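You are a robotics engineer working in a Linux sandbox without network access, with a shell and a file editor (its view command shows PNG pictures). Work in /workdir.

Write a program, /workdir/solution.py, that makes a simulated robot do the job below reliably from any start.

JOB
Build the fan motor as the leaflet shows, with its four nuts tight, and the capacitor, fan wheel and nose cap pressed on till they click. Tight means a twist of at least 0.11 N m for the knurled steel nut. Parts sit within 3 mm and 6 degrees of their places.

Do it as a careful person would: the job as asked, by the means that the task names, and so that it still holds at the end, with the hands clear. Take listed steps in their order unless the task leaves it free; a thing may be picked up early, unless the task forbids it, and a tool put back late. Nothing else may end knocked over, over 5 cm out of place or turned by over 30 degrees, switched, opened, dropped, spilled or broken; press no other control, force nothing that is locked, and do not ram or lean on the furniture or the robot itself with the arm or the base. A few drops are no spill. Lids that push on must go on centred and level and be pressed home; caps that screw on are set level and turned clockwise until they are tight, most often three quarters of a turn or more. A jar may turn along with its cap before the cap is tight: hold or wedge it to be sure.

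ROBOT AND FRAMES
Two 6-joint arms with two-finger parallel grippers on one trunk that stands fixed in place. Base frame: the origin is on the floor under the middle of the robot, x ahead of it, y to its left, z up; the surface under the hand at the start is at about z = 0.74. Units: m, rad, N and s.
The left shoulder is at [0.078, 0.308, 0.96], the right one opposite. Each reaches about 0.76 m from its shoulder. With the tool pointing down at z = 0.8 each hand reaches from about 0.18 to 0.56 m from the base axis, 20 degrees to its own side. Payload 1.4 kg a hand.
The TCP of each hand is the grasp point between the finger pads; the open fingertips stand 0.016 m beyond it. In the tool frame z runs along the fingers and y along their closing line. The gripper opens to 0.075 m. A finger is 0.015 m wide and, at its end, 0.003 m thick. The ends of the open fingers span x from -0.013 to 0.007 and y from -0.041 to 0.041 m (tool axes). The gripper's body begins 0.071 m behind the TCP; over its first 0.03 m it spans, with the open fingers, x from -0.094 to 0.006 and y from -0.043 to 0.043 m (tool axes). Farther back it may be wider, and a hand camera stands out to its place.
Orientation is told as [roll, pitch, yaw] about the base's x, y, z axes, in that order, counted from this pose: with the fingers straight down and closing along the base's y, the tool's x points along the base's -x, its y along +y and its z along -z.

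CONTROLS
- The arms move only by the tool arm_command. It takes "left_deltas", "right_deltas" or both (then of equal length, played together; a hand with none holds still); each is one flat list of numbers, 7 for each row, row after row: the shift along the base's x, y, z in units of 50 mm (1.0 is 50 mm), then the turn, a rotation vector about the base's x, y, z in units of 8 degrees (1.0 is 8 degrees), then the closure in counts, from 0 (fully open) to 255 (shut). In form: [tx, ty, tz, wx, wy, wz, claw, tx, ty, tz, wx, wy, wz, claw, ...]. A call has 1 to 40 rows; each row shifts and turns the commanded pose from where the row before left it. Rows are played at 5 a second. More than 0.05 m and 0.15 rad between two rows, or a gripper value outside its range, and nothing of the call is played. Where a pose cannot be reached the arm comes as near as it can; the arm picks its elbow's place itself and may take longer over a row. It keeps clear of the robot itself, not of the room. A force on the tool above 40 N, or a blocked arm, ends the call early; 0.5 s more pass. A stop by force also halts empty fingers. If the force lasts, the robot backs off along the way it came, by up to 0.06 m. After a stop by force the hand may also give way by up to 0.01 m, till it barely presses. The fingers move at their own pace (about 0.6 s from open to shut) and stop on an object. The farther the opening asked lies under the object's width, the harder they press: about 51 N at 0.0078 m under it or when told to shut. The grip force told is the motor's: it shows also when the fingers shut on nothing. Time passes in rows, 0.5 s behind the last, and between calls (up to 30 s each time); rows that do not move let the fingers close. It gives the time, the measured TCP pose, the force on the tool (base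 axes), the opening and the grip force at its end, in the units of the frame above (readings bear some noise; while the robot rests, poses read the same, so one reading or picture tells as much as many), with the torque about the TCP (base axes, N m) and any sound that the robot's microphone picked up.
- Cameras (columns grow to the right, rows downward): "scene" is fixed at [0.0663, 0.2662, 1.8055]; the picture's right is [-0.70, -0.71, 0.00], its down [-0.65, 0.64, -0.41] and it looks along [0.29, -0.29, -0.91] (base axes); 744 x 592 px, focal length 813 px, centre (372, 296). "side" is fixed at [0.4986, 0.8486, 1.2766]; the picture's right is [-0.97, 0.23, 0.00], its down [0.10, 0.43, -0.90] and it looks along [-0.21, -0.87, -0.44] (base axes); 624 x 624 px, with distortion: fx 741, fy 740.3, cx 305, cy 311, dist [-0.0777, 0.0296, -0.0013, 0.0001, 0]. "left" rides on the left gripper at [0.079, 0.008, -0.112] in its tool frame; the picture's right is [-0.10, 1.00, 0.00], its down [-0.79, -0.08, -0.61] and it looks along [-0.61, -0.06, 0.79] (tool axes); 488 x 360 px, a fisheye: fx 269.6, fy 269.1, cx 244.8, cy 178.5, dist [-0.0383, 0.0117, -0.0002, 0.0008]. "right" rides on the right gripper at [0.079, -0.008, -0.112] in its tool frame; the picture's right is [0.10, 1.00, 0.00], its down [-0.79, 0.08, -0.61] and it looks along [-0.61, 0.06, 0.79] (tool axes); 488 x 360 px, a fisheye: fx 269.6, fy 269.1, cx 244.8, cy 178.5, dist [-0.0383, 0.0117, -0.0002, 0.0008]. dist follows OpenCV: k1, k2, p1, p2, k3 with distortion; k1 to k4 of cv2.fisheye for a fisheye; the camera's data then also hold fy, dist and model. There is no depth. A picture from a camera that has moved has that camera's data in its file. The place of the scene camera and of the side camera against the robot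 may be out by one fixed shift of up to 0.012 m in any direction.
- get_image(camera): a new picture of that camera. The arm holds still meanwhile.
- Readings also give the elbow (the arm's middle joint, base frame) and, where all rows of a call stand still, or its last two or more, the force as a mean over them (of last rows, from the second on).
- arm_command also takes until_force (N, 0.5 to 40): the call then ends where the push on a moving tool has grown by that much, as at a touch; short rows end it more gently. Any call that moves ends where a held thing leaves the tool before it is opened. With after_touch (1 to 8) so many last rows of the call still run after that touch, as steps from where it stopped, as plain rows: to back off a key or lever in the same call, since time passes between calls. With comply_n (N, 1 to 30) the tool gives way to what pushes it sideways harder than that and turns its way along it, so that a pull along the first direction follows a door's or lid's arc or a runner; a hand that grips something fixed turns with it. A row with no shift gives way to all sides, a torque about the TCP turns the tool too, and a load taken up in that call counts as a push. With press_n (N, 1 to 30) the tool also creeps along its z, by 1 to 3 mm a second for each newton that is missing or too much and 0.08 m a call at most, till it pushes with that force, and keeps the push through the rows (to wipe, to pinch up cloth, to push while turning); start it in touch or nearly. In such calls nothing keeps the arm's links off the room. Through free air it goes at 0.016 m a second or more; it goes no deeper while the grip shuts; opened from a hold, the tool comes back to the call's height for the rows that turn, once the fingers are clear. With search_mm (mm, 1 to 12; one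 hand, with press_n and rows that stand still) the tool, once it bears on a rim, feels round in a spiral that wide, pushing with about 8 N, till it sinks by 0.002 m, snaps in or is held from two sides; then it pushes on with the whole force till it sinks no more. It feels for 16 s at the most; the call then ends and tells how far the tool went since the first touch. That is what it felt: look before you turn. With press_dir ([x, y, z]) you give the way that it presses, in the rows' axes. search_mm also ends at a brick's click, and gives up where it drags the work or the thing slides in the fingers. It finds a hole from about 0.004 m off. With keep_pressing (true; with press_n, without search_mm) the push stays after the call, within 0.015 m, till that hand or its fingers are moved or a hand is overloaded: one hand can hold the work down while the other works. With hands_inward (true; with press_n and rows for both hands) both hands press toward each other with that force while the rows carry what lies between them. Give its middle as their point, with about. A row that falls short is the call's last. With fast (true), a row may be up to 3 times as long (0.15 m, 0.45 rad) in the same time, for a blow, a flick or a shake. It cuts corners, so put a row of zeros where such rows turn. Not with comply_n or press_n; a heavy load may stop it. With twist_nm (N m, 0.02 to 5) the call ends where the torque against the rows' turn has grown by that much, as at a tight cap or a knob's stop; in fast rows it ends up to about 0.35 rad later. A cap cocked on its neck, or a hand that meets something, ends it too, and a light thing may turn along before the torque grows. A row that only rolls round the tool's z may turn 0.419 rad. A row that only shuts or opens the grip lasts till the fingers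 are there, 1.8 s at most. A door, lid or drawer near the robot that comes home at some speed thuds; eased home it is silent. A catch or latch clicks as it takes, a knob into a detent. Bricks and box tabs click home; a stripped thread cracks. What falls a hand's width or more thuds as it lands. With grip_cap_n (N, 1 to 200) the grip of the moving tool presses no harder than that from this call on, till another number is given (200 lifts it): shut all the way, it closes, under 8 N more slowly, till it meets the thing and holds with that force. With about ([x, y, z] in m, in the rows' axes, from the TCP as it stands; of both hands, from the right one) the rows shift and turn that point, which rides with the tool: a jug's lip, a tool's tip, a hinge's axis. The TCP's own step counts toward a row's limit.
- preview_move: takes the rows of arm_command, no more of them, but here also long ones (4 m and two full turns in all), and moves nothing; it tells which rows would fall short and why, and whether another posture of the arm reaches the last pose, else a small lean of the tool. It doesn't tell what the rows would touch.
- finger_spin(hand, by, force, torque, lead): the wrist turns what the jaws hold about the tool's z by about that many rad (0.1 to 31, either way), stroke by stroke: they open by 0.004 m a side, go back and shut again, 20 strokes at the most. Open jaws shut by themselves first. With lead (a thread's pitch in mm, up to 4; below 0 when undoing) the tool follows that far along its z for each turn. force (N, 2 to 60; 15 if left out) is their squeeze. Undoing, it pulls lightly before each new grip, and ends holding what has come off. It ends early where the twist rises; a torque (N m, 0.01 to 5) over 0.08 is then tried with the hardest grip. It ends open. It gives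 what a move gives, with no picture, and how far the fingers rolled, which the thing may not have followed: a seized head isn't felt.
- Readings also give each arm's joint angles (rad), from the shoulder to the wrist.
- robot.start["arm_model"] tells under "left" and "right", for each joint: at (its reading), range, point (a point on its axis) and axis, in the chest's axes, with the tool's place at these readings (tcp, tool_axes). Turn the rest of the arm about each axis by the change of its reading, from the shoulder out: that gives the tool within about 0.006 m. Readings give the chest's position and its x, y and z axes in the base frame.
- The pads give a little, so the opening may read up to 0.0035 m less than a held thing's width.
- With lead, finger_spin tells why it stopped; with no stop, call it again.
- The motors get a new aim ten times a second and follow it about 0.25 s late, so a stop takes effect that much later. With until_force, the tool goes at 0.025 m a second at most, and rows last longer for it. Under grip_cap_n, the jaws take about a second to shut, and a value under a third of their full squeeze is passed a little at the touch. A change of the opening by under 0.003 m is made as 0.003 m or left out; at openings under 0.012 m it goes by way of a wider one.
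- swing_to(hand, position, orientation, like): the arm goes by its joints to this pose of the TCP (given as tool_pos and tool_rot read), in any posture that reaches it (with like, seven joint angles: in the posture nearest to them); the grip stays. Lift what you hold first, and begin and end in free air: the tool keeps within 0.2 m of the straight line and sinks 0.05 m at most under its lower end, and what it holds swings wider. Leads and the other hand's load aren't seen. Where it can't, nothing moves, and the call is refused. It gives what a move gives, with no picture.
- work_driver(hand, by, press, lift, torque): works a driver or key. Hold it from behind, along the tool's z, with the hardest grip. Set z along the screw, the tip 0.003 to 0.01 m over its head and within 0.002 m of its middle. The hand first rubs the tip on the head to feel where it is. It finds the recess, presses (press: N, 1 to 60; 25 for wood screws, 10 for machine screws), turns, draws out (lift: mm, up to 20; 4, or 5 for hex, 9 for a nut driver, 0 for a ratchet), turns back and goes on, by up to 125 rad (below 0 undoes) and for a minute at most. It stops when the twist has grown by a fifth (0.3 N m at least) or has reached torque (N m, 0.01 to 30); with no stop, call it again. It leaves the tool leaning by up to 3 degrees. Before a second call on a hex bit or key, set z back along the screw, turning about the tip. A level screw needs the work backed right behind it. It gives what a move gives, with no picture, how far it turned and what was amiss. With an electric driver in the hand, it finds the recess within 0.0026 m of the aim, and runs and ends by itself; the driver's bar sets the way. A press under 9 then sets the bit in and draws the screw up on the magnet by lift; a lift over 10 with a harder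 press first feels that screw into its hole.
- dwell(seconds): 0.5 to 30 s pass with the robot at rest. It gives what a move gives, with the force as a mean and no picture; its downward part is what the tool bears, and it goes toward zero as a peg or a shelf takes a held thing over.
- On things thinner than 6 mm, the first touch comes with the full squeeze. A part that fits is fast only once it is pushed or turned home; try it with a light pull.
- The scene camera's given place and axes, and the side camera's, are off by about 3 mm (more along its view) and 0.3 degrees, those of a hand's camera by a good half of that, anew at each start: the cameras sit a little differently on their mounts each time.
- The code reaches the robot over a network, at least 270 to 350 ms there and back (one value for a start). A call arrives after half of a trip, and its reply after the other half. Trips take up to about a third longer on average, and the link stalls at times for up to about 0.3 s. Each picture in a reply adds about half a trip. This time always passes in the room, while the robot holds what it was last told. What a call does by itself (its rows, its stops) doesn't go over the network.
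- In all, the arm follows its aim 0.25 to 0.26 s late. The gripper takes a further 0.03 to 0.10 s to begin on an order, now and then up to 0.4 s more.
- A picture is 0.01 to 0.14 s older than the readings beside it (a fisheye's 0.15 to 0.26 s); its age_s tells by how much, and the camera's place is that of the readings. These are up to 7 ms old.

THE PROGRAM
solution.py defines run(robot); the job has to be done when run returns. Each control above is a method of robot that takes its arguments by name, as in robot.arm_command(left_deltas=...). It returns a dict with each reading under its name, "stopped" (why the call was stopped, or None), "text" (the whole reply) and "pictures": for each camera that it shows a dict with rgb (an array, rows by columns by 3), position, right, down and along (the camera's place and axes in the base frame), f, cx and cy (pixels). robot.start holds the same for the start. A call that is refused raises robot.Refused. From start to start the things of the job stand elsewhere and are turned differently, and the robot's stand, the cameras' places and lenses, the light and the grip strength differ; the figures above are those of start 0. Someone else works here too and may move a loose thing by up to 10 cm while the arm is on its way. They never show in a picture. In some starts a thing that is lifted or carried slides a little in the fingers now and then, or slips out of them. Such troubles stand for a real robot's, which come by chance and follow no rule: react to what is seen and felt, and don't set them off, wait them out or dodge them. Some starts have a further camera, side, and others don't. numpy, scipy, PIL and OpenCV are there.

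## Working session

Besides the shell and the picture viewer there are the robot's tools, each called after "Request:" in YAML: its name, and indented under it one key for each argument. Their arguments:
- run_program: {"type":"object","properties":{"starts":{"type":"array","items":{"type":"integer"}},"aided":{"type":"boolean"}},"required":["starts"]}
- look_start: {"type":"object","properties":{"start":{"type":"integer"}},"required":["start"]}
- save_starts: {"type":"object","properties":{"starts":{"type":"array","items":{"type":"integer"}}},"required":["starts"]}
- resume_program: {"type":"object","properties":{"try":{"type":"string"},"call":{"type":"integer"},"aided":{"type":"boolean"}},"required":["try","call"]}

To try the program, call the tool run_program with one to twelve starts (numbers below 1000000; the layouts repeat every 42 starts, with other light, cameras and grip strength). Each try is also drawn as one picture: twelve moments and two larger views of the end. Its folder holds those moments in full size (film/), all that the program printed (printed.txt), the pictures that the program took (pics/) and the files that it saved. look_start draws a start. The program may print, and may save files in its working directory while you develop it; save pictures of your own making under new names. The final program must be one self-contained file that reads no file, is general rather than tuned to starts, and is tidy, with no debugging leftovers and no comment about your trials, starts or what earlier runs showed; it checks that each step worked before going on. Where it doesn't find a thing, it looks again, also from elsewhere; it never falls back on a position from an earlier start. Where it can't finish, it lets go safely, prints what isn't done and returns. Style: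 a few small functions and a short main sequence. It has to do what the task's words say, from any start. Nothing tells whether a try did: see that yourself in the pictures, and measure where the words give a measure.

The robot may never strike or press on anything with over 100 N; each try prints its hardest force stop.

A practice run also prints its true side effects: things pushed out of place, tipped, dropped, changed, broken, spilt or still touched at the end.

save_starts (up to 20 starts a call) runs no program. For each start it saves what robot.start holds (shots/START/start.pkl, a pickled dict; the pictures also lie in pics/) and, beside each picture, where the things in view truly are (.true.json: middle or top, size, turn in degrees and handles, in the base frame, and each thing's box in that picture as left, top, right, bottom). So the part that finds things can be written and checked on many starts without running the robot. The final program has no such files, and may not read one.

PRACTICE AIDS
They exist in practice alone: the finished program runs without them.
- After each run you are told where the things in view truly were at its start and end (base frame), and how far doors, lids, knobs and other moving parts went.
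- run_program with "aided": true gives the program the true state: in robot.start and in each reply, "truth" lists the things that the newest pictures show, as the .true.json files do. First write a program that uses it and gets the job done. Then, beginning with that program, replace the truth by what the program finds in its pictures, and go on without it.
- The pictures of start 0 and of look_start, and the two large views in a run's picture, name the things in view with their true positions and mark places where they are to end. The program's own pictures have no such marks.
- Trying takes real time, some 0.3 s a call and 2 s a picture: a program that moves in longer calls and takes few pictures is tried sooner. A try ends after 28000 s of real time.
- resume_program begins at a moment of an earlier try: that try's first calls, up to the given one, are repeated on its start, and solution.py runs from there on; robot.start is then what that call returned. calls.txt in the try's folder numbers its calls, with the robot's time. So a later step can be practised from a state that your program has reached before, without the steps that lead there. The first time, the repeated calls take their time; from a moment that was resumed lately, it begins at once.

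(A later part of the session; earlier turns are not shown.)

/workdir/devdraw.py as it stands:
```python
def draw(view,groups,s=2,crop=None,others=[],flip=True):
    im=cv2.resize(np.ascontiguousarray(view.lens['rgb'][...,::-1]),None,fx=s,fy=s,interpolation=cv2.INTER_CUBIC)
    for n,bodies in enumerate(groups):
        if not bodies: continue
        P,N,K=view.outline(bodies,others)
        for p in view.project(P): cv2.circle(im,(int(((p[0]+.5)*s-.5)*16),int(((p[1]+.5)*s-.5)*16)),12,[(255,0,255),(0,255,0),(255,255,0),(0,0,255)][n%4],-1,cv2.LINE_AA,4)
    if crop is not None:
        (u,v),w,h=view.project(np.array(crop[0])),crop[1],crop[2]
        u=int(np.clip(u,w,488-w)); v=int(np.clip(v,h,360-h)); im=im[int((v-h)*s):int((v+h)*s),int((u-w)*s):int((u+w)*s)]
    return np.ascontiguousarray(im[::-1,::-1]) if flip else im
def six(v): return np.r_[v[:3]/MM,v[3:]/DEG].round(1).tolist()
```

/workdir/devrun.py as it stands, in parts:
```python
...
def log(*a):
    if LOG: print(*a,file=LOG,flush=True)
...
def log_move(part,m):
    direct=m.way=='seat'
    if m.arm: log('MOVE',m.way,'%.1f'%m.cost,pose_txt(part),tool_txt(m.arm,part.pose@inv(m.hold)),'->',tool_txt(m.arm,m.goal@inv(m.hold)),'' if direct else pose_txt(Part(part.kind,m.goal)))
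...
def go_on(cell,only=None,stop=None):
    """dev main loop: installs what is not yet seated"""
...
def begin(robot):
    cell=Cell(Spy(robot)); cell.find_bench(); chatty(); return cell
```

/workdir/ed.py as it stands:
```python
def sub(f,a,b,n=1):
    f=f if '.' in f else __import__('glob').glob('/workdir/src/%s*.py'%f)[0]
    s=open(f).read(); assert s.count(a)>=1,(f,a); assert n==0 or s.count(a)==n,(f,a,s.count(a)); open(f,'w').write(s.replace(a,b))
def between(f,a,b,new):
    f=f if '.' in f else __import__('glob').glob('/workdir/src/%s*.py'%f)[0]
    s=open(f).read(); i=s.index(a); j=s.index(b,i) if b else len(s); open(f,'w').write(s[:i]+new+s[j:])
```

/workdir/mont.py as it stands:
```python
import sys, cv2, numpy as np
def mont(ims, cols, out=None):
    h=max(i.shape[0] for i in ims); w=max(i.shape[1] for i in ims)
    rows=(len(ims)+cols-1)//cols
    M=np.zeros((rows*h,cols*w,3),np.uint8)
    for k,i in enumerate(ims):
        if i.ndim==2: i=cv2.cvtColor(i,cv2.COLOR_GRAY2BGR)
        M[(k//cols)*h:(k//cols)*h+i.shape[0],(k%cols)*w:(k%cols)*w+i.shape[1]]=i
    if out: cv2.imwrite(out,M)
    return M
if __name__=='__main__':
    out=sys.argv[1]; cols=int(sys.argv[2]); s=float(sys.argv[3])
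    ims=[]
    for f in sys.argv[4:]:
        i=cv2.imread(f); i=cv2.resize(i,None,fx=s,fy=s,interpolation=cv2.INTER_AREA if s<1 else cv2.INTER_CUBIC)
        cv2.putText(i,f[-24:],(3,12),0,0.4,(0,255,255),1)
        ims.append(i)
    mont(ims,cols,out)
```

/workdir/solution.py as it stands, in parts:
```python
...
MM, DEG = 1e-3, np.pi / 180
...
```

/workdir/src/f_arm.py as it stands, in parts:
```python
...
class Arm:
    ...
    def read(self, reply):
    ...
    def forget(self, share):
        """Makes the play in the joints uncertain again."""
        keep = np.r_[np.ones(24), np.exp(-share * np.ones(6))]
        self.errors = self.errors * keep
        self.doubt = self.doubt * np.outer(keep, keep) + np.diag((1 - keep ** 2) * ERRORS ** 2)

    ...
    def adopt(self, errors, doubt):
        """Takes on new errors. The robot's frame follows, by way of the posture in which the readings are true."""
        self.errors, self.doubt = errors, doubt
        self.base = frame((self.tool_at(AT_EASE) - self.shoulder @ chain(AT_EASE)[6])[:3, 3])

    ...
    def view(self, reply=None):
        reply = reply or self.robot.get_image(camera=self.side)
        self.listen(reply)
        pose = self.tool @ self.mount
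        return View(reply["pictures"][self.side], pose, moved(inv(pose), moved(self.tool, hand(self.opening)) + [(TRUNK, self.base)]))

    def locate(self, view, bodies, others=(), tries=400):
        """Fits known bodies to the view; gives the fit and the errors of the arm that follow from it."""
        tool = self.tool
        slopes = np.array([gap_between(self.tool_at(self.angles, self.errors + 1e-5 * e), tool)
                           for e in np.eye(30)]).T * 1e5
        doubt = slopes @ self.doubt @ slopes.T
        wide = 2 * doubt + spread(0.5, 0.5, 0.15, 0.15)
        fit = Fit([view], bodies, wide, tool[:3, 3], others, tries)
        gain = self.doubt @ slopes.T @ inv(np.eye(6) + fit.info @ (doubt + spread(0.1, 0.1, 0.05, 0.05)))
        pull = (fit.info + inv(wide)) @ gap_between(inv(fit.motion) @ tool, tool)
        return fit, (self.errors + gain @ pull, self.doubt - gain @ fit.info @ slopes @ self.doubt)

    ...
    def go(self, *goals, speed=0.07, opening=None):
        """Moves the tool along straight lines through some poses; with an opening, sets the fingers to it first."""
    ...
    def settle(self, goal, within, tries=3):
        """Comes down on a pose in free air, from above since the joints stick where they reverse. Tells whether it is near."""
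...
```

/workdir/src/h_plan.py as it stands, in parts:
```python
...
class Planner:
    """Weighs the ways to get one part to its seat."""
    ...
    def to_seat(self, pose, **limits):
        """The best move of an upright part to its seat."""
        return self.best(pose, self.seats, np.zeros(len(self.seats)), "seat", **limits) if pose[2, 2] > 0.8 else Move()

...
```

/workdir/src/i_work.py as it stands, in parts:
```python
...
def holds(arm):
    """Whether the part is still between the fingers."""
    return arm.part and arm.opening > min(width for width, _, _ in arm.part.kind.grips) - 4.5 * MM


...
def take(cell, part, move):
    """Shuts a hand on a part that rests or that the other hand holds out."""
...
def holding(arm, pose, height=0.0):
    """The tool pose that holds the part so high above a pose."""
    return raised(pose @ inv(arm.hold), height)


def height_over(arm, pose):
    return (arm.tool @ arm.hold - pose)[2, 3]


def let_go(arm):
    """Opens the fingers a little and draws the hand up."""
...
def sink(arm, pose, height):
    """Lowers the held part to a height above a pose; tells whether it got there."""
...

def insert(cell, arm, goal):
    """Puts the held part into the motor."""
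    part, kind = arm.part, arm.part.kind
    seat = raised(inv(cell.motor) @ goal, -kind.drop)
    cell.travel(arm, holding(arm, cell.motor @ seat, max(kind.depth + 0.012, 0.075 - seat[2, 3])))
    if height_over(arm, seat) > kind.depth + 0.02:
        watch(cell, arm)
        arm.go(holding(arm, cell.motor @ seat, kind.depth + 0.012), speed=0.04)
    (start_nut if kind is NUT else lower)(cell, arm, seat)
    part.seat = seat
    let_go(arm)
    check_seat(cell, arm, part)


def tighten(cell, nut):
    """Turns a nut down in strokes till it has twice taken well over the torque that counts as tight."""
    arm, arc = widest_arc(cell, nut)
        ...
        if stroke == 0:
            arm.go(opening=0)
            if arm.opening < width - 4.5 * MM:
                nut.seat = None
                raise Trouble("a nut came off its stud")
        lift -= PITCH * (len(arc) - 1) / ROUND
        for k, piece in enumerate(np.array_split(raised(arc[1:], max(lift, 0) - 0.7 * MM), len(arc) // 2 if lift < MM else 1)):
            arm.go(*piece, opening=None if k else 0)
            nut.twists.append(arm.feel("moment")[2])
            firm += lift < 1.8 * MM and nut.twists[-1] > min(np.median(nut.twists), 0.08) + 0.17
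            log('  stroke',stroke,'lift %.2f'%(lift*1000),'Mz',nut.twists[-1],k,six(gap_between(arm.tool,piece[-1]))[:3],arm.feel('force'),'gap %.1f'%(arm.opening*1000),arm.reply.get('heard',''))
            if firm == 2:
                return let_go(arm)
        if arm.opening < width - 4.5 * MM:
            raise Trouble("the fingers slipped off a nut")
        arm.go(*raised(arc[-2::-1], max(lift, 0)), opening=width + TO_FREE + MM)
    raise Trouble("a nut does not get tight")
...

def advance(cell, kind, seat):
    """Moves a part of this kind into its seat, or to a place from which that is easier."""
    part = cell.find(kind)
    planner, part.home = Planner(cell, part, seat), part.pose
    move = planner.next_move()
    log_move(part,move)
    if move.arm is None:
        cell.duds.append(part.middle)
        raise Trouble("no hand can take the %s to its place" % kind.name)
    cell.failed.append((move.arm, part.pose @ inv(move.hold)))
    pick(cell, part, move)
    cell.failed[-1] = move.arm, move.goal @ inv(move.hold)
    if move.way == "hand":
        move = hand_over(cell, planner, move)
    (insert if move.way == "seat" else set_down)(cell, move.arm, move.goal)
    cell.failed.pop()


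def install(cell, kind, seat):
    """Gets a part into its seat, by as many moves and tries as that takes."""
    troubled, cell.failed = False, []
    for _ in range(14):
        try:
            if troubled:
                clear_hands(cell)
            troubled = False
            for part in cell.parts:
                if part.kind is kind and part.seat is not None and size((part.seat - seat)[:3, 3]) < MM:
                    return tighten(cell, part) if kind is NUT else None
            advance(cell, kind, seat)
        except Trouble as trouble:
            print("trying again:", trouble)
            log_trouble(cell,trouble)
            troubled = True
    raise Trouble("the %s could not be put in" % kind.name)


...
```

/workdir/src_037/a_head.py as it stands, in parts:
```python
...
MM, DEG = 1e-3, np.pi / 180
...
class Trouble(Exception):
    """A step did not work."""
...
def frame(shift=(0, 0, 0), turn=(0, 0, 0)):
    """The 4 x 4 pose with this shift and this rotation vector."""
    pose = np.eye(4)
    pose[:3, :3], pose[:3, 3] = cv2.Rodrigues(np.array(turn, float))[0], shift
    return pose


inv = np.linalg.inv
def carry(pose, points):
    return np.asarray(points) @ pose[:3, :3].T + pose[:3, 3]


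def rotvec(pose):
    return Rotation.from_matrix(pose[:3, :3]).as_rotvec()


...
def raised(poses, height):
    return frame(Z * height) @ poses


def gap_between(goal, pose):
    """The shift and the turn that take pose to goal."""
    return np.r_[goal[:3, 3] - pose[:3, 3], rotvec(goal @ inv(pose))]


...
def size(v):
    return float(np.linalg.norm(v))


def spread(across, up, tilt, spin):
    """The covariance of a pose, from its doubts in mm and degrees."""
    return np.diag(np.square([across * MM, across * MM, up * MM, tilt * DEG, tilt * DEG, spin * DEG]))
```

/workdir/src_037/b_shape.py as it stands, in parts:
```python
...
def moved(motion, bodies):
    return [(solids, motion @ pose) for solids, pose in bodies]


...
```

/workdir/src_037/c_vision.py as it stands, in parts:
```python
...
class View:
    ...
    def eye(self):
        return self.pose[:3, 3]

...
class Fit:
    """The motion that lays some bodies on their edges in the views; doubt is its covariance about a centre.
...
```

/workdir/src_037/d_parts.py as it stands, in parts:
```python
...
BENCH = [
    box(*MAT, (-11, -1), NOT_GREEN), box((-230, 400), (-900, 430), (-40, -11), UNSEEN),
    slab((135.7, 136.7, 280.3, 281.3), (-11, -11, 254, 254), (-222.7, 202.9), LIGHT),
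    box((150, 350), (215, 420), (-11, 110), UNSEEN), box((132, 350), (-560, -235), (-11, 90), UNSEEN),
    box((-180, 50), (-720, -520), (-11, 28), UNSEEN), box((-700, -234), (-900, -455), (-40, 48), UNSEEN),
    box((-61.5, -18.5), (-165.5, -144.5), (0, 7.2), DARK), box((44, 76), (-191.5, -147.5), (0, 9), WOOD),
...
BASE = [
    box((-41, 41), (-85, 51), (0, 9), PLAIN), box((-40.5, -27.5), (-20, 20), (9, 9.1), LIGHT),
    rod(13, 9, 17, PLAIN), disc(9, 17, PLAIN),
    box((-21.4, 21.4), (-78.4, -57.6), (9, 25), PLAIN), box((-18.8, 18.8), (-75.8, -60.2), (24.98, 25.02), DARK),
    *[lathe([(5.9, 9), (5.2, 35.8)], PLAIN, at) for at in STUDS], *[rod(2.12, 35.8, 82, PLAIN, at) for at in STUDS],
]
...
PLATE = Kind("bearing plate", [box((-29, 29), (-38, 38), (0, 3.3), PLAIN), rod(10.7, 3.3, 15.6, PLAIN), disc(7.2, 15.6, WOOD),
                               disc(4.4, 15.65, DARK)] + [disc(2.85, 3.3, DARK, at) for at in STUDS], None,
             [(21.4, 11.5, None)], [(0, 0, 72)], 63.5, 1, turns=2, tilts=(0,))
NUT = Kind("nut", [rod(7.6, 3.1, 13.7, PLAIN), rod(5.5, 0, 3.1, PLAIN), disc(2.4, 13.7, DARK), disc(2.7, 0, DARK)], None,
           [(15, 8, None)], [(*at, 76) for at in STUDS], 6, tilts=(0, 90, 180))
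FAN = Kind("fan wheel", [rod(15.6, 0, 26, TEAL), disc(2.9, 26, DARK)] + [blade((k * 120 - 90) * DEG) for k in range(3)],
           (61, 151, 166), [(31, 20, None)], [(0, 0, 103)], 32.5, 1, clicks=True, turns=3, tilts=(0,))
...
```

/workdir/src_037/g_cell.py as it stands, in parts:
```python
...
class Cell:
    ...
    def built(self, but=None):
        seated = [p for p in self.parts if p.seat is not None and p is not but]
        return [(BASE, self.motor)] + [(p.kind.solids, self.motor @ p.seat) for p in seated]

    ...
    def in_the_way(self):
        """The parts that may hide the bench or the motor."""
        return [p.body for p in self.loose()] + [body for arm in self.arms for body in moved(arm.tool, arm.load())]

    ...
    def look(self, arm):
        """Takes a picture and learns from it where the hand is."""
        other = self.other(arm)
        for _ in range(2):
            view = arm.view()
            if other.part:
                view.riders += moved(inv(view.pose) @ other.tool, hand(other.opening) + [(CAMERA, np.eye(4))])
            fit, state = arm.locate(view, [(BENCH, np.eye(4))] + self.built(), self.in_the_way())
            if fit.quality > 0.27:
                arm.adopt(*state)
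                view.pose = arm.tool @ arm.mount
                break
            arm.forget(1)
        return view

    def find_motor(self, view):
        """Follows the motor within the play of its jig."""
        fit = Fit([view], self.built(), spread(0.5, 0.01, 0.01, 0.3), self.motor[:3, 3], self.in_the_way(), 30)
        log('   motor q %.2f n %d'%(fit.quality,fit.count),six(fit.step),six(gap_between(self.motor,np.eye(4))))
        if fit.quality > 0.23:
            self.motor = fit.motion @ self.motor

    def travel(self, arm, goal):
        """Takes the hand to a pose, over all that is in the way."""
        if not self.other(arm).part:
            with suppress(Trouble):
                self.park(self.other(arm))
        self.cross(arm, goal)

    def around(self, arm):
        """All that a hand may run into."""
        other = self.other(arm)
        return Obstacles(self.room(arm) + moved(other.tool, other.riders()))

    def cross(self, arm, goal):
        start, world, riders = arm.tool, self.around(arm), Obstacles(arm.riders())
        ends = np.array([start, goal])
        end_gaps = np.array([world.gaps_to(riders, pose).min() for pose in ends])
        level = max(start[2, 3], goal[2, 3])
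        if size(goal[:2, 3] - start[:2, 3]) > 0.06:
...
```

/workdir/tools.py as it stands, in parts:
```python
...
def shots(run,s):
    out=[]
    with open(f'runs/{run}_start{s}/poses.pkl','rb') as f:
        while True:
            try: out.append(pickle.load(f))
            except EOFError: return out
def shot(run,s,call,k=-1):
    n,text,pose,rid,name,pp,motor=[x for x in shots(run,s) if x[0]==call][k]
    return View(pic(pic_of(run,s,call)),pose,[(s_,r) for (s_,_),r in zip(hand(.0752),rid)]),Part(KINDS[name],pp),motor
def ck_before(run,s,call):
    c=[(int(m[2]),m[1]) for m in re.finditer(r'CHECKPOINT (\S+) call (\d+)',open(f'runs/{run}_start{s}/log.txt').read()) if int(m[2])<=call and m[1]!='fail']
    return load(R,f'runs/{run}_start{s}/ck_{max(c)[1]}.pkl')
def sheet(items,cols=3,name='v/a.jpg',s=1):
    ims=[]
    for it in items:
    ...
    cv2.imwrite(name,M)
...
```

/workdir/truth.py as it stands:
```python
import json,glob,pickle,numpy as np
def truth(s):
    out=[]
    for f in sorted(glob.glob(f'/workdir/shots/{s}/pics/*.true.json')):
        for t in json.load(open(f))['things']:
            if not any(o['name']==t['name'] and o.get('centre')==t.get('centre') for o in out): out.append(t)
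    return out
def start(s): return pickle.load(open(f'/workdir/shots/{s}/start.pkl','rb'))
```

```bash
cd /workdir && cat > t91.py <<'EOF'
exec(open('dev.py').read())
import time
items=[]
def wide(v,cell,others):
    best=None
    for d in (spread(2,1.5,2,2),spread(7,3,3,7)):
        bodies=cell.built() if best is None else cell.built()
        fit=Fit([v],bodies,d,carry(cell.motor,.05*Z),others,1500)
        print('    %.2f'%fit.quality,six(fit.step),end='')
        best=fit if best is None or fit.quality>best.quality else best
    again=Fit([v],moved(best.motion,cell.built()),spread(2,1,1.5,2),carry(cell.motor,.05*Z),others,600)
    print('  again %.2f'%again.quality,six(again.step))
    return again.motion@best.motion
for s,lo,hi in ((65,550,640),(81,690,800),(69,985,1010),(59,0,0)):
    S=[x for x in shots('037',s) if lo<=x[0]<=hi and size(x[2][:2,3])<.16 and x[2][2,3]<.32]
    for x in S[:7]:
        v,p,motor=shot('037',s,x[0]); cell=ck_before('037',s,x[0]); cell.motor=motor
        t=time.time(); f=Fit([v],cell.built(),spread(.5,.01,.01,.3),motor[:3,3],[p.body],30); print(s,x[0],x[1],'narrow %.2f'%f.quality,end='')
        M=wide(v,cell,[p.body])
        if f.quality<.3: items.append((draw(v,[moved(M,cell.built())],1.6,(np.array([0,0,.06]),110,110)),'%d %d'%(s,x[0])))
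sheet(items[:15],5)
EOF
time python3 t91.py
```

```text
65 554 seat 0.59 narrow 0.55    0.56 [0.1, -0.1, -0.2, -0.2, -0.1, -0.1]    0.56 [0.1, -0.0, -0.2, -0.1, -0.1, 0.0]  again 0.56 [0.0, 0.1, -0.0, 0.1, -0.0, 0.1]
65 572 seat 0.03 narrow 0.15    0.16 [0.0, -1.8, -1.1, 2.0, 0.0, 0.4]    0.28 [19.6, -5.1, 3.3, 0.7, -4.7, -15.1]  again 0.52 [-1.4, -2.7, 0.1, -1.1, -1.1, -0.9]
65 578 again narrow 0.18    0.23 [-1.4, 0.1, -0.8, 1.0, -0.9, -0.6]    0.26 [17.0, -2.4, 0.4, -3.2, -0.2, -11.9]  again 0.59 [1.8, -4.4, 0.8, 2.6, -4.9, -3.8]
65 594 0.70 0.75 narrow 0.14    0.17 [1.2, -2.3, 0.9, 0.8, 1.6, 1.3]    0.33 [14.5, -8.0, 4.2, -0.6, -2.4, -14.1]  again 0.57 [3.3, -0.0, -0.9, -0.2, -3.3, -2.0]
65 598 0.75 0.77 narrow 0.14    0.17 [0.6, -2.0, -0.5, 1.0, -1.5, 1.7]    0.53 [17.6, -7.0, 4.1, 0.0, -5.5, -15.6]  again 0.56 [-0.3, -0.3, 0.2, -0.4, -0.1, -0.4]
65 607 0.73 0.76 narrow 0.13    0.17 [2.1, -1.8, 1.2, 0.8, 1.5, 1.6]    0.30 [15.5, -7.2, 4.3, 0.0, -2.6, -13.5]  again 0.56 [2.9, -0.5, -0.2, -0.6, -3.0, -2.6]
65 611 0.76 0.77 narrow 0.14    0.17 [1.0, -2.8, -0.9, 1.2, -1.6, 2.0]    0.25 [10.8, -6.4, 2.9, 0.9, -0.7, -15.6]  again 0.39 [3.1, -1.8, 1.8, -1.5, -2.2, -0.3]
81 691 seat 0.57 narrow 0.59    0.62 [-0.1, -0.3, 0.0, -0.3, 0.3, -0.1]    0.61 [-0.1, -0.3, 0.0, -0.3, 0.3, -0.1]  again 0.61 [0.0, 0.0, -0.0, -0.0, 0.0, 0.0]
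81 703 seat 0.63 narrow 0.55    0.56 [-0.2, -0.1, -0.3, -0.4, 0.2, 0.2]    0.56 [-0.1, -0.2, -0.3, -0.4, 0.2, 0.3]  again 0.56 [-0.0, 0.0, -0.0, 0.0, 0.0, -0.0]
81 712 seat 0.65 narrow 0.53    0.54 [-0.3, 0.1, -0.6, -0.2, 0.1, 0.4]    0.54 [-0.2, 0.1, -0.6, -0.3, -0.0, 0.4]  again 0.54 [0.0, -0.0, 0.1, -0.1, -0.1, 0.1]
81 729 seat 0.60 narrow 0.52    0.51 [-0.3, 0.2, -0.7, -0.1, 0.0, 0.2]    0.53 [-0.3, 0.2, -0.6, -0.1, 0.1, 0.3]  again 0.52 [0.0, -0.0, 0.0, -0.1, -0.1, -0.1]
81 751 seat 0.21 narrow 0.17    0.24 [-1.7, -0.3, 0.9, -1.8, -1.2, 1.9]    0.53 [-8.0, -3.6, 5.0, -2.2, 5.4, 8.6]  again 0.53 [0.0, 0.0, 0.1, 0.0, 0.0, -0.0]
81 774 seat 0.62 narrow 0.38    0.58 [-2.2, -0.2, 2.1, 0.3, 4.8, -1.0]    0.58 [-2.2, -0.3, 2.1, 0.2, 4.9, -1.0]  again 0.58 [-0.1, 0.0, -0.0, 0.1, 0.1, 0.0]
81 799 seat 0.11 narrow 0.18    0.33 [-3.3, -1.3, 2.8, -0.0, -1.9, 7.9]    0.57 [-8.1, -2.8, 3.9, -1.5, 5.7, 9.5]  again 0.58 [-0.0, 0.0, -0.0, 0.1, 0.0, -0.1]
69 992 0.26 0.59 narrow 0.17    0.22 [2.8, -0.8, 0.7, 0.5, 2.7, -0.0]    0.35 [-13.6, -10.0, 5.9, -0.5, -1.0, 2.2]  again 0.44 [-2.4, 0.4, 2.4, 0.7, 2.0, -2.5]
69 995 0.61 0.61 narrow 0.18    0.31 [-3.7, -6.3, -1.3, -2.1, 3.7, -0.3]    0.31 [-7.0, -6.8, 6.0, -2.2, 3.2, 2.5]  again 0.37 [-1.7, 0.1, 1.4, 0.6, 2.9, -1.5]
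69 1009 0.60 0.60 narrow 0.22    0.36 [-1.5, -4.1, 1.8, 2.1, 4.5, 2.1]    0.55 [-7.1, -6.8, 13.0, 0.6, 1.5, 1.5]  again 0.55 [-0.1, -0.0, 0.2, 0.0, 0.0, 0.1]
real	0m19.098s
user	0m25.921s
sys	0m4.225s
```

```bash
cd /workdir && cat > e3.py <<'EOF'
from ed import *
between('g_cell','    def find_motor(','    def travel(','''    def find_motor(self, view):
        """Follows the motor within the play of its jig; where it does not fit there, looks farther."""
        centre, others = carry(self.motor, 0.05 * Z), self.in_the_way()
        fit = Fit([view], self.built(), spread(0.5, 0.01, 0.01, 0.3), centre, others, 30)
        log('   motor q %.2f n %d'%(fit.quality,fit.count),six(fit.step),six(gap_between(self.motor,np.eye(4))))
        motion = np.eye(4)
        for doubt in (7, 4, 2) if fit.quality < 0.4 else ():
            far = Fit([view], moved(motion, self.built()), spread(doubt, doubt / 2, doubt / 2, doubt), centre, others, 1200)
            motion = far.motion @ motion
            log('   motor far q %.2f'%far.quality,six(gap_between(motion@self.motor,np.eye(4))))
            if doubt == 2 and far.quality > max(0.45, 1.3 * fit.quality):
                self.motor = motion @ self.motor
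                if not self.motor_in_jig():
                    raise Trouble("the motor has left its jig")
                self.motor = frame(self.motor[:3, 3] * (1, 1, 0), rotvec(self.motor) * Z)
                return
        if fit.quality > 0.23:
            self.motor = fit.motion @ self.motor

    def motor_in_jig(self):
        corners = BASE[0].corners
        return np.abs(carry(self.motor, corners) - corners).max() < 4 * MM

''')
sub('i_work','''def advance(''','''def reseat(cell):
    """Lifts the motor by its bearing plate, once a nut holds that, and sets it back into its jig."""
    seated = {part.kind: part for part in cell.parts if part.seat is not None}
    if NUT not in seated or FAN in seated:
        return
    plate = seated[PLATE]
    plate.pose = cell.motor @ plate.seat
    move = Planner(cell, plate, plate.seat).to_seat(plate.pose)
    log_move(plate,move)
    if arm := move.arm:
        take(cell, plate, move)
        arm.go(raised(arm.tool, 0.02))
        arm.settle(holding(arm, plate.seat, 0.013), MM)
        for height in 0.002, -0.002:
            sink(arm, plate.seat, height)
        let_go(arm)
        cell.motor = np.eye(4)
        cell.find_motor(cell.look(arm))


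def advance(''')
sub('i_work','''            troubled = False
            for part''','''            troubled = False
            if not cell.motor_in_jig():
                reseat(cell)
            for part''')
EOF
python3 e3.py; grep -h "motor q" runs/037_start{59,62,63,64,66,71,75,79}/log.txt | sed 's/.*\] \[//; s/\]//' | awk -F, '{for(i=1;i<=6;i++){v=$i<0?-$i:$i; if(v>m[i])m[i]=v}} END{for(i=1;i<=6;i++)printf "%s ",m[i]; print ""}'; grep -B6 -A6 "motor q 0.27" runs/037_start59/log.txt | cut -c1-150;  grep -B6 -A6 "motor q 0.32" runs/037_start71/log.txt | cut -c1-150
```

```text
1.6 1.8    1.1 
  seated q 0.53 n 55 lift 4.6 [0.0, -0.1, 2.1, 0.1, -0.5, -0.0] []
  arc 6 right head 90 lean 45 q [0.2, 1.2, -0.9, 1.2, 0.8, -1.3] right head 15 lean 45 q [0.4, 0.7, 0.0, 0.1, -0.1, 0.1]
   cross ends [12.1 14.7] margin 0.6 top 0.157
   look q 0.31 n 862 [3.5, -3.0, 0.5, 0.0, -0.5, -0.4]
   settle [-0.7, -0.3, -0.3] lead [ 0.1  0.1 -0.1  0.1  0.2 -0.3]
   look q 0.28 n 890 [1.8, -0.8, -0.2, 0.0, -0.2, -0.1]
   motor q 0.27 n 576 [0.7, 0.1, -0.0, 0.0, 0.0, -0.1] [-1.4, -0.3, -0.0, 0.0, -0.0, 0.3]
  seated q 0.27 n 57 lift 3.5 [0.2, -0.0, 1.0, -0.2, -0.1, 0.0] []
   settle [0.8, -0.3, -1.2] lead [ 0.1 -0.6  1.4 -0.5 -0.4  0.3]
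  stroke 0 lift 3.31 Mz 0.09 0 [-0.5, -1.4, -0.3] [5.3 2.2 0.2] gap 12.9 
  stroke 1 lift 3.16 Mz 0.06 0 [-0.2, 0.4, -1.0] [10.6  4.3 -0.7] gap 13.7 
  stroke 2 lift 3.00 Mz 0.05 0 [0.8, 0.2, 0.9] [6.7 2.4 0.3] gap 13.7 
   look q 0.43 n 948 [1.2, -2.8, -2.8, -0.1, 0.2, -0.1]
   cross ends [20.  11.9] margin 2.0 top 0.196
   look q 0.49 n 875 [0.7, 0.1, 0.6, -0.2, 0.3, -0.0]
   motor q 0.42 n 577 [0.4, 0.2, 0.0, -0.0, 0.0, 0.7] [0.6, -0.6, 0.0, -0.0, 0.0, -0.9]
  watch firm 0.49 n 39 [-0.0, 0.1, 0.1, 0.0, -0.0, 0.0] slid 0.54 [-0.0, 0.1, 0.3, 2.3, -2.4, 0.2]
   settle [-0.4, -1.0, 2.5] lead [-0.  -0.5  0.8 -0.8  0.2 -0.2]
   look q 0.44 n 920 [-0.1, 0.9, 0.8, -0.1, 0.2, -0.1]
   motor q 0.32 n 635 [0.6, 0.4, 0.0, -0.0, 0.0, 0.7] [1.0, -0.4, 0.0, -0.0, 0.0, -0.1]
  watch firm 0.58 n 39 [-0.0, 0.0, -0.1, 0.0, 0.0, 0.0] slid 0.58 [0.1, 0.1, -0.4, -2.0, 2.1, -0.2]
   settle [-0.4, 1.0, -2.3] lead [ 0.1 -0.   0.1 -0.4  0.3 -0.2]
  hover [0. 0.] [0.5, -1.0, 11.8, 0.0, -0.2, -0.0]
  sink to 1.5 [2.0, 1.4, 7.2, 0.5, -1.1, 0.1] [6.1 3.8 8.3]
  rubbed      [3.8, 2.7, 7.6, 0.7, -1.1, 0.3] [7.1 3.  6.5]
  rubbed      [6.1, 3.7, 7.5, 0.8, -1.5, 0.2] [8.8 4.2 6.6]
```

```bash
cd /workdir && cat runs/037_start*/log.txt | grep "look q" | awk '{q=$3; n=$5; b=(n<200)?"a<200":(n<500)?"b<500":"c500+"; k=b" "substr(sprintf("%.2f",int(q*20)/20),1,4); c[k]++} END{for(k in c)print k,c[k]}' | sort | awk '{printf "%s:%s=%s  ",$1,$2,$3} END{print ""}'; for s in 59 62 63 64 66 71 75 79 69; do awk -v s=$s '/=====/{n=$2} /look q/{if($3<0.38)print s,n,$0}' runs/037_start$s/log.txt | head -12; done | cut -c1-120
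```

```text
a<200:0.30=1  a<200:0.35=3  a<200:0.40=3  a<200:0.45=10  a<200:0.50=3  a<200:0.55=6  a<200:0.60=13  a<200:0.65=14  a<200:0.70=9  a<200:0.75=13  a<200:0.80=15  a<200:0.85=18  a<200:0.90=14  a<200:0.95=1  b<500:0.35=11  b<500:0.40=10  b<500:0.45=35  b<500:0.50=50  b<500:0.55=78  b<500:0.60=49  b<500:0.65=30  b<500:0.70=14  b<500:0.75=2  b<500:0.80=3  b<500:0.85=1  c500+:0.15=1  c500+:0.20=4  c500+:0.25=73  c500+:0.30=63  c500+:0.35=21  c500+:0.40=43  c500+:0.45=137  c500+:0.50=446  c500+:0.55=543  c500+:0.60=283  c500+:0.65=169  c500+:0.70=51  
59 11nut    look q 0.31 n 862 [3.5, -3.0, 0.5, 0.0, -0.5, -0.4]
59 11nut    look q 0.28 n 890 [1.8, -0.8, -0.2, 0.0, -0.2, -0.1]
59 11nut    look q 0.17 n 990 [-1.5, -0.4, -1.0, -0.3, 0.1, -0.1]
59 11nut    look q 0.20 n 1014 [-0.5, -1.8, 0.5, -0.2, -0.0, -0.3]
59 11nut    look q 0.20 n 989 [-0.0, -4.5, -1.2, -0.1, 0.6, -0.6]
59 11nut    look q 0.20 n 1009 [-1.5, -1.1, -1.7, -0.3, 0.3, -0.2]
66 09sleeve    look q 0.32 n 198 [-0.3, 1.6, 0.8, -0.3, 0.1, 0.1]
66 09sleeve    look q 0.36 n 150 [0.1, -1.1, 1.3, -0.2, 0.1, -0.1]
69 15wheel    look q 0.23 n 1049 [-1.2, -0.3, -1.3, -0.0, 0.3, 0.0]
69 15wheel    look q 0.34 n 1040 [2.9, -0.2, 3.4, 0.2, -0.7, -0.1]
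69 15wheel    look q 0.37 n 1031 [1.7, 1.3, 3.7, 0.3, -0.5, -0.0]
69 15wheel    look q 0.36 n 1024 [-0.8, 1.1, 0.7, -0.0, -0.1, 0.1]
69 15wheel    look q 0.35 n 1043 [0.7, 0.5, 1.2, 0.1, -0.2, 0.0]
69 15wheel    look q 0.35 n 1030 [0.1, 0.8, 1.7, 0.1, -0.3, -0.0]
```

```bash
cd /workdir && awk '/===== 11nut/,/===== 12nut/' runs/037_start59/log.txt | sed -n '/  arc/,$p' | cut -c1-130 | head -48; cat > t92.py <<'EOF'
exec(open('dev.py').read())
S=[x for x in shots('037',59) if x[4]=='nut' and 'seat' in x[1]][:8]
for x in S:
    v,p,motor=shot('037',59,x[0]); cell=ck_before('037',59,x[0]); cell.motor=motor
    tool=v.pose@inv(cell.arms[1].mount); print(x[0],x[1],end=' ')
    for d,n in ((spread(1.5,1.5,.3,.3),400),(spread(4,4,.5,.5),1200)):
        f=Fit([v],[(BENCH,np.eye(4))]+cell.built(),d,tool[:3,3],cell.in_the_way(),n); print('%.2f'%f.quality,six(f.step),end=' ')
    print()
EOF
python3 t92.py
```

```text
  arc 6 right head 90 lean 45 q [0.2, 1.2, -0.9, 1.2, 0.8, -1.3] right head 15 lean 45 q [0.4, 0.7, 0.0, 0.1, -0.1, 0.1]
   cross ends [12.1 14.7] margin 0.6 top 0.157
   look q 0.31 n 862 [3.5, -3.0, 0.5, 0.0, -0.5, -0.4]
   settle [-0.7, -0.3, -0.3] lead [ 0.1  0.1 -0.1  0.1  0.2 -0.3]
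   look q 0.28 n 890 [1.8, -0.8, -0.2, 0.0, -0.2, -0.1]
   motor q 0.27 n 576 [0.7, 0.1, -0.0, 0.0, 0.0, -0.1] [-1.4, -0.3, -0.0, 0.0, -0.0, 0.3]
  seated q 0.27 n 57 lift 3.5 [0.2, -0.0, 1.0, -0.2, -0.1, 0.0] []
   settle [0.8, -0.3, -1.2] lead [ 0.1 -0.6  1.4 -0.5 -0.4  0.3]
  stroke 0 lift 3.31 Mz 0.09 0 [-0.5, -1.4, -0.3] [5.3 2.2 0.2] gap 12.9 
  stroke 1 lift 3.16 Mz 0.06 0 [-0.2, 0.4, -1.0] [10.6  4.3 -0.7] gap 13.7 
  stroke 2 lift 3.00 Mz 0.05 0 [0.8, 0.2, 0.9] [6.7 2.4 0.3] gap 13.7 
   look q 0.43 n 948 [1.2, -2.8, -2.8, -0.1, 0.2, -0.1]
   motor q 0.46 n 631 [0.1, -0.1, -0.0, 0.0, 0.0, 0.1] [-0.8, -0.3, -0.0, 0.0, -0.0, 0.2]
  seated q 0.54 n 60 lift 3.7 [0.2, 0.0, 1.2, 0.5, -0.0, -0.0] []
   settle [0.6, 0.6, -1.1] lead [ 0.1 -0.1  0.5 -0.  -0.1  0.1]
  stroke 3 lift 3.58 Mz 0.05 0 [-0.9, -0.2, -1.3] [4.  1.3 4. ] gap 12.9 
  stroke 4 lift 3.42 Mz 0.14 0 [0.2, 1.2, -0.7] [ 3.6  0.2 -0.7] gap 13.7 
  stroke 5 lift 3.26 Mz 0.08 0 [1.1, 1.1, -0.1] [-1.7 -0.9  0.3] gap 13.7 
   look q 0.43 n 961 [0.9, -2.5, -2.0, -0.1, 0.2, -0.2]
   motor q 0.46 n 632 [0.1, -0.1, -0.0, 0.0, -0.0, 0.1] [-0.6, -0.4, -0.0, 0.0, -0.0, 0.3]
  seated q 0.51 n 51 lift 3.4 [0.1, 0.0, 0.9, -0.8, 0.0, -0.0] []
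   settle [0.4, 0.9, -0.1] lead [ 0.1  0.2 -0.   0.3 -0.1  0.1]
  stroke 6 lift 3.28 Mz 0.09 0 [-0.8, 0.6, -1.6] [-4.4 -2.7  3.9] gap 12.9 
  stroke 7 lift 3.13 Mz 0.12 0 [1.4, 1.3, -0.8] [-1.8 -1.4  0.6] gap 13.3 
  stroke 8 lift 2.97 Mz 0.11 0 [1.7, 1.3, -1.5] [ 1.  -1.2  0.1] gap 13.7 
   look q 0.17 n 990 [-1.5, -0.4, -1.0, -0.3, 0.1, -0.1]
   look q 0.43 n 973 [0.3, -1.7, -0.3, -0.1, 0.3, -0.2]
   motor q 0.45 n 671 [0.0, -0.0, 0.0, -0.0, 0.0, -0.0] [-0.5, -0.5, -0.0, 0.0, -0.0, 0.4]
  seated q 0.51 n 60 lift 2.9 [0.2, 0.1, 0.4, -0.6, -0.0, -0.0] []
   settle [-0.5, -1.0, 1.3] lead [-0.   0.3 -0.2  0.6  0.2  0.1]
  stroke 9 lift 2.77 Mz 0.13 0 [0.9, 0.6, -1.2] [ 0.6 -1.3  0.4] gap 12.9 
  stroke 10 lift 2.62 Mz 0.07 0 [1.3, 1.4, -2.2] [ 2.5 -0.3  0.4] gap 12.9 
  stroke 11 lift 2.46 Mz 0.05 0 [0.9, 1.6, -1.5] [-7.2 -4.1  0.4] gap 13.7 
   look q 0.44 n 978 [0.1, -1.9, -0.6, -0.2, 0.4, -0.1]
   motor q 0.46 n 675 [0.0, -0.0, 0.0, -0.0, 0.0, -0.0] [-0.5, -0.5, -0.0, 0.0, -0.0, 0.4]
  seated q 0.53 n 59 lift 2.6 [0.2, -0.0, 0.1, -0.7, 0.0, -0.0] []
   settle [-0.5, -1.0, -1.0] lead [-0.1  0.4 -0.4  0.8  0.3  0.1]
  stroke 12 lift 2.47 Mz 0.08 0 [0.9, -0.6, -0.4] [5.1 2.3 4.5] gap 12.9 
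  stroke 13 lift 2.31 Mz 0.05 0 [1.4, 1.1, -2.5] [-1.7 -1.5  0.6] gap 12.9 
  stroke 14 lift 2.15 Mz 0.08 0 [0.0, 0.7, -1.7] [4.9 0.9 2.3] gap 13.7 
   look q 0.20 n 1014 [-0.5, -1.8, 0.5, -0.2, -0.0, -0.3]
   look q 0.43 n 993 [-2.3, -1.4, 0.6, -0.1, 1.1, -0.2]
   motor q 0.42 n 696 [-0.1, 0.1, 0.0, -0.0, 0.0, -0.1] [-0.5, -0.5, -0.0, 0.0, -0.0, 0.3]
  seated q 0.49 n 57 lift 2.4 [0.3, 0.0, -0.1, -0.7, 0.4, 0.0] []
   settle [-1.1, -0.1, 0.1] lead [-0.1  0.3 -0.3  1.5  0.2  0.4]
  stroke 15 lift 2.23 Mz 0.03 0 [-0.8, -0.6, -0.4] [5.9 2.2 3.5] gap 12.9 
  stroke 16 lift 2.08 Mz 0.07 0 [0.4, 1.1, -1.4] [-4.8 -2.4  0.3] gap 12.9 
  stroke 17 lift 1.92 Mz 0.09 0 [-0.1, 0.8, -2.3] [5.8 1.5 1.7] gap 13.7 
446 seat 0.53 0.47 [-0.1, -0.0, -0.0, 0.0, -0.1, -0.1] 0.47 [-0.2, -0.0, 0.0, 0.0, -0.1, -0.1] 
452 seat 0.27 0.43 [2.7, 1.9, -1.3, 0.1, 0.4, 0.3] 0.43 [2.9, 2.0, -1.3, 0.0, 0.5, 0.3] 
462 seat 0.54 0.44 [0.0, 0.3, -0.2, 0.1, 0.1, 0.1] 0.45 [0.0, 0.3, -0.2, 0.1, 0.1, 0.1] 
470 seat 0.51 0.43 [-0.1, 0.2, -0.1, 0.0, 0.0, 0.0] 0.44 [-0.0, 0.1, -0.2, 0.0, 0.1, 0.0] 
479 seat 0.51 0.43 [0.3, -0.1, 0.1, -0.1, 0.2, 0.1] 0.42 [0.2, -0.1, 0.0, -0.1, 0.2, 0.1] 
487 seat 0.53 0.44 [0.2, -0.1, 0.0, -0.1, 0.2, 0.1] 0.45 [0.3, -0.1, 0.0, -0.1, 0.2, 0.1] 
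496 seat 0.49 0.43 [0.4, -0.4, 0.3, -0.2, 0.3, 0.1] 0.43 [0.5, -0.4, 0.3, -0.2, 0.3, 0.1] 
506 seat 0.59 0.42 [0.5, -0.5, 0.3, -0.2, 0.3, 0.1] 0.42 [0.4, -0.5, 0.3, -0.2, 0.2, 0.1] 
```

```bash
cd /workdir && cat > e4.py <<'EOF'
from ed import *
sub('f_arm','''    def locate(self, view, bodies, others=(), tries=400):
        """Fits known bodies to the view; gives the fit and the errors of the arm that follow from it."""''','''    def locate(self, view, bodies, others=(), extra=0.5):
        """Fits known bodies to the view, with some mm of extra doubt; gives the fit and the arm's errors that follow."""''')
sub('f_arm','''        wide = 2 * doubt + spread(0.5, 0.5, 0.15, 0.15)
        fit = Fit([view], bodies, wide, tool[:3, 3], others, tries)''','''        wide = 2 * doubt + spread(extra, extra, 0.1 + 0.1 * extra, 0.1 + 0.1 * extra)
        fit = Fit([view], bodies, wide, tool[:3, 3], others, round(300 + 200 * extra))''')
between('g_cell','''            fit, state = arm.locate(view, [(BENCH''','''        return view''','''            known = [(BENCH, np.eye(4))] + self.built(), self.in_the_way()
            fit, state = arm.locate(view, *known)
            if fit.quality < 0.4:
                arm.forget(1)
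                wide, other_state = arm.locate(view, *known, 4)
                if wide.quality > 1.2 * fit.quality:
                    fit, state = wide, other_state
            if fit.quality > 0.27:
                arm.adopt(*state)
                view.pose = arm.tool @ arm.mount
                break
''')
sub('g_cell','max() < 4 * MM','max() < 5 * MM')
EOF
python3 e4.py; sed -n '/    def look(self/,/    def travel/p' src/g_cell.py
```

```text
    def look(self, arm):
        """Takes a picture and learns from it where the hand is."""
        other = self.other(arm)
        for _ in range(2):
            view = arm.view()
            if other.part:
                view.riders += moved(inv(view.pose) @ other.tool, hand(other.opening) + [(CAMERA, np.eye(4))])
            known = [(BENCH, np.eye(4))] + self.built(), self.in_the_way()
            fit, state = arm.locate(view, *known)
            if fit.quality < 0.4:
                arm.forget(1)
                wide, other_state = arm.locate(view, *known, 4)
                if wide.quality > 1.2 * fit.quality:
                    fit, state = wide, other_state
            if fit.quality > 0.27:
                arm.adopt(*state)
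                view.pose = arm.tool @ arm.mount
                break
        return view

    def find_motor(self, view):
        """Follows the motor within the play of its jig; where it does not fit there, looks farther."""
        centre, others = carry(self.motor, 0.05 * Z), self.in_the_way()
        fit = Fit([view], self.built(), spread(0.5, 0.01, 0.01, 0.3), centre, others, 30)
        log('   motor q %.2f n %d'%(fit.quality,fit.count),six(fit.step),six(gap_between(self.motor,np.eye(4))))
        motion = np.eye(4)
        for doubt in (7, 4, 2) if fit.quality < 0.4 else ():
            far = Fit([view], moved(motion, self.built()), spread(doubt, doubt / 2, doubt / 2, doubt), centre, others, 1200)
            motion = far.motion @ motion
            log('   motor far q %.2f'%far.quality,six(gap_between(motion@self.motor,np.eye(4))))
            if doubt == 2 and far.quality > max(0.45, 1.3 * fit.quality):
                self.motor = motion @ self.motor
                if not self.motor_in_jig():
                    raise Trouble("the motor has left its jig")
                self.motor = frame(self.motor[:3, 3] * (1, 1, 0), rotvec(self.motor) * Z)
                return
        if fit.quality > 0.23:
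            self.motor = fit.motion @ self.motor

    def motor_in_jig(self):
        corners = BASE[0].corners
        return np.abs(carry(self.motor, corners) - corners).max() < 5 * MM

    def travel(self, arm, goal):
```

```bash
cd /workdir && cat > e5.py <<'EOF'
from ed import *
sub('g_cell','spread(doubt, doubt / 2, doubt / 2, doubt)','spread(doubt, doubt, doubt / 2, doubt)')
sub('i_work','''def insert(cell, arm, goal):''','''def set_into_jig(cell, arm):
    """Lowers the motor, which hangs on the held part, into its jig."""
    pose = inv(cell.motor) @ arm.part.pose
    arm.settle(holding(arm, pose, 0.013), MM)
    for height in 0.002, -0.002:
        sink(arm, pose, height)
    cell.motor = np.eye(4)


def insert(cell, arm, goal):''')
sub('i_work','''    (start_nut if kind is NUT else lower)(cell, arm, seat)
''','''    try:
        (start_nut if kind is NUT else lower)(cell, arm, seat)
    except Trouble:
        part.pose = arm.tool @ arm.hold
        if cell.motor_in_jig() or not holds(arm) or height_over(arm, cell.motor @ seat) > min(kind.depth, 0.01):
            raise
        set_into_jig(cell, arm)
''')
sub('i_work','''        arm.settle(holding(arm, plate.seat, 0.013), MM)
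        for height in 0.002, -0.002:
            sink(arm, plate.seat, height)
        let_go(arm)
        cell.motor = np.eye(4)
''','''        set_into_jig(cell, arm)
        let_go(arm)
''')
sub('i_work','''            nut.twists.append(''','''            if size((arm.tool - piece[-1])[:3, 3]) > 0.009:
                raise Trouble("the hand is pushed aside as it turns a nut")
            nut.twists.append(''')
EOF
python3 e5.py; cat > xc.py <<'EOF'
_tighten=tighten
def tighten(cell,nut):
    if sum(p.kind is NUT and p.seat is not None for p in cell.parts)<4: return
    _tighten(cell,nut)
    if PUSH:
        PUSH.pop(); log('DISPLACE'); plate=[p for p in cell.parts if p.kind is PLATE][0]; plate.pose=cell.motor@plate.seat
        move=Planner(cell,plate,plate.seat).to_seat(plate.pose); log_move(plate,move); arm=move.arm
        take(cell,plate,move); arm.go(raised(arm.tool,.02)); goal=frame((.009,-.004,0),Z*7*DEG)@plate.seat
        arm.settle(holding(arm,goal,.015),MM); arm.go(holding(arm,goal,.003),speed=.015); let_go(arm)
PUSH=[]
def run(robot):
    LIMIT.update(real=5400,each=9)
    h=int(abs(robot.start['left_tool_pos'][0]+robot.start['right_tool_pos'][1])*1e4+.5)
    k=[0,2,1,2,0,3][h%6]; NUT.seats.append(NUT.seats.pop(k)); PUSH.extend([1]*(h//6%5<2)); log('stud',k,'push',PUSH)
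    go_on(begin(robot))
EOF
python3 build.py devdraw.py devrun.py xc.py && python3 -m pyflakes solution.py 2>/dev/null | head; sed -n '/^def insert/,/^def install/p' src/i_work.py | head -120
```

```text
def insert(cell, arm, goal):
    """Puts the held part into the motor."""
    part, kind = arm.part, arm.part.kind
    seat = raised(inv(cell.motor) @ goal, -kind.drop)
    cell.travel(arm, holding(arm, cell.motor @ seat, max(kind.depth + 0.012, 0.075 - seat[2, 3])))
    if height_over(arm, seat) > kind.depth + 0.02:
        watch(cell, arm)
        arm.go(holding(arm, cell.motor @ seat, kind.depth + 0.012), speed=0.04)
    try:
        (start_nut if kind is NUT else lower)(cell, arm, seat)
    except Trouble:
        part.pose = arm.tool @ arm.hold
        if cell.motor_in_jig() or not holds(arm) or height_over(arm, cell.motor @ seat) > min(kind.depth, 0.01):
            raise
        set_into_jig(cell, arm)
    part.seat = seat
    let_go(arm)
    check_seat(cell, arm, part)


def tighten(cell, nut):
    """Turns a nut down in strokes till it has twice taken well over the torque that counts as tight."""
    arm, arc = widest_arc(cell, nut)
    width, firm = NUT.grips[0][0], 0
    log('  arc',len(arc),tool_txt(arm,arc[0]),tool_txt(arm,arc[-1]))
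    cell.open_clear(arm, width + TO_FREE + MM)
    cell.travel(arm, raised(arc[0], 0.03))
    cell.look(arm)
    come_to(arm, raised(arc[0], 0.018), MM)
    for stroke in range(int(9 * ROUND / (len(arc) - 1))):
        if stroke % 3 == 0:
            lift = check_seat(cell, arm, nut)
            come_to(arm, raised(arc[0], lift), 1.5 * MM)
        if stroke == 0:
            arm.go(opening=0)
            if arm.opening < width - 4.5 * MM:
                nut.seat = None
                raise Trouble("a nut came off its stud")
        lift -= PITCH * (len(arc) - 1) / ROUND
        for k, piece in enumerate(np.array_split(raised(arc[1:], max(lift, 0) - 0.7 * MM), len(arc) // 2 if lift < MM else 1)):
            arm.go(*piece, opening=None if k else 0)
            if size((arm.tool - piece[-1])[:3, 3]) > 0.009:
                raise Trouble("the hand is pushed aside as it turns a nut")
            nut.twists.append(arm.feel("moment")[2])
            firm += lift < 1.8 * MM and nut.twists[-1] > min(np.median(nut.twists), 0.08) + 0.17
            log('  stroke',stroke,'lift %.2f'%(lift*1000),'Mz',nut.twists[-1],k,six(gap_between(arm.tool,piece[-1]))[:3],arm.feel('force'),'gap %.1f'%(arm.opening*1000),arm.reply.get('heard',''))
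            if firm == 2:
                return let_go(arm)
        if arm.opening < width - 4.5 * MM:
            raise Trouble("the fingers slipped off a nut")
        arm.go(*raised(arc[-2::-1], max(lift, 0)), opening=width + TO_FREE + MM)
    raise Trouble("a nut does not get tight")


# ---------------------------------------------------------------- the job

def clear_hands(cell):
    """After a mishap: puts what a hand holds back where it came from, and frees the hands."""
    for arm in cell.arms:
        arm.rest()
        if holds(arm) and arm.part.seat is None:
            arm.go(raised(arm.tool, 0.02 + arm.part.kind.depth * (size(arm.tool[:2, 3]) < 0.07)), speed=0.03)
            set_down(cell, arm, arm.part.home)
        elif arm.part or arm.feel("grip_force") > 1.5:
            let_go(arm)


def reseat(cell):
    """Lifts the motor by its bearing plate, once a nut holds that, and sets it back into its jig."""
    seated = {part.kind: part for part in cell.parts if part.seat is not None}
    if NUT not in seated or FAN in seated:
        return
    plate = seated[PLATE]
    plate.pose = cell.motor @ plate.seat
    move = Planner(cell, plate, plate.seat).to_seat(plate.pose)
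    log_move(plate,move)
    if arm := move.arm:
        take(cell, plate, move)
        arm.go(raised(arm.tool, 0.02))
        set_into_jig(cell, arm)
        let_go(arm)
        cell.find_motor(cell.look(arm))


def advance(cell, kind, seat):
    """Moves a part of this kind into its seat, or to a place from which that is easier."""
    part = cell.find(kind)
    planner, part.home = Planner(cell, part, seat), part.pose
    move = planner.next_move()
    log_move(part,move)
    if move.arm is None:
        cell.duds.append(part.middle)
        raise Trouble("no hand can take the %s to its place" % kind.name)
    cell.failed.append((move.arm, part.pose @ inv(move.hold)))
    pick(cell, part, move)
    cell.failed[-1] = move.arm, move.goal @ inv(move.hold)
    if move.way == "hand":
        move = hand_over(cell, planner, move)
    (insert if move.way == "seat" else set_down)(cell, move.arm, move.goal)
    cell.failed.pop()


def install(cell, kind, seat):
```

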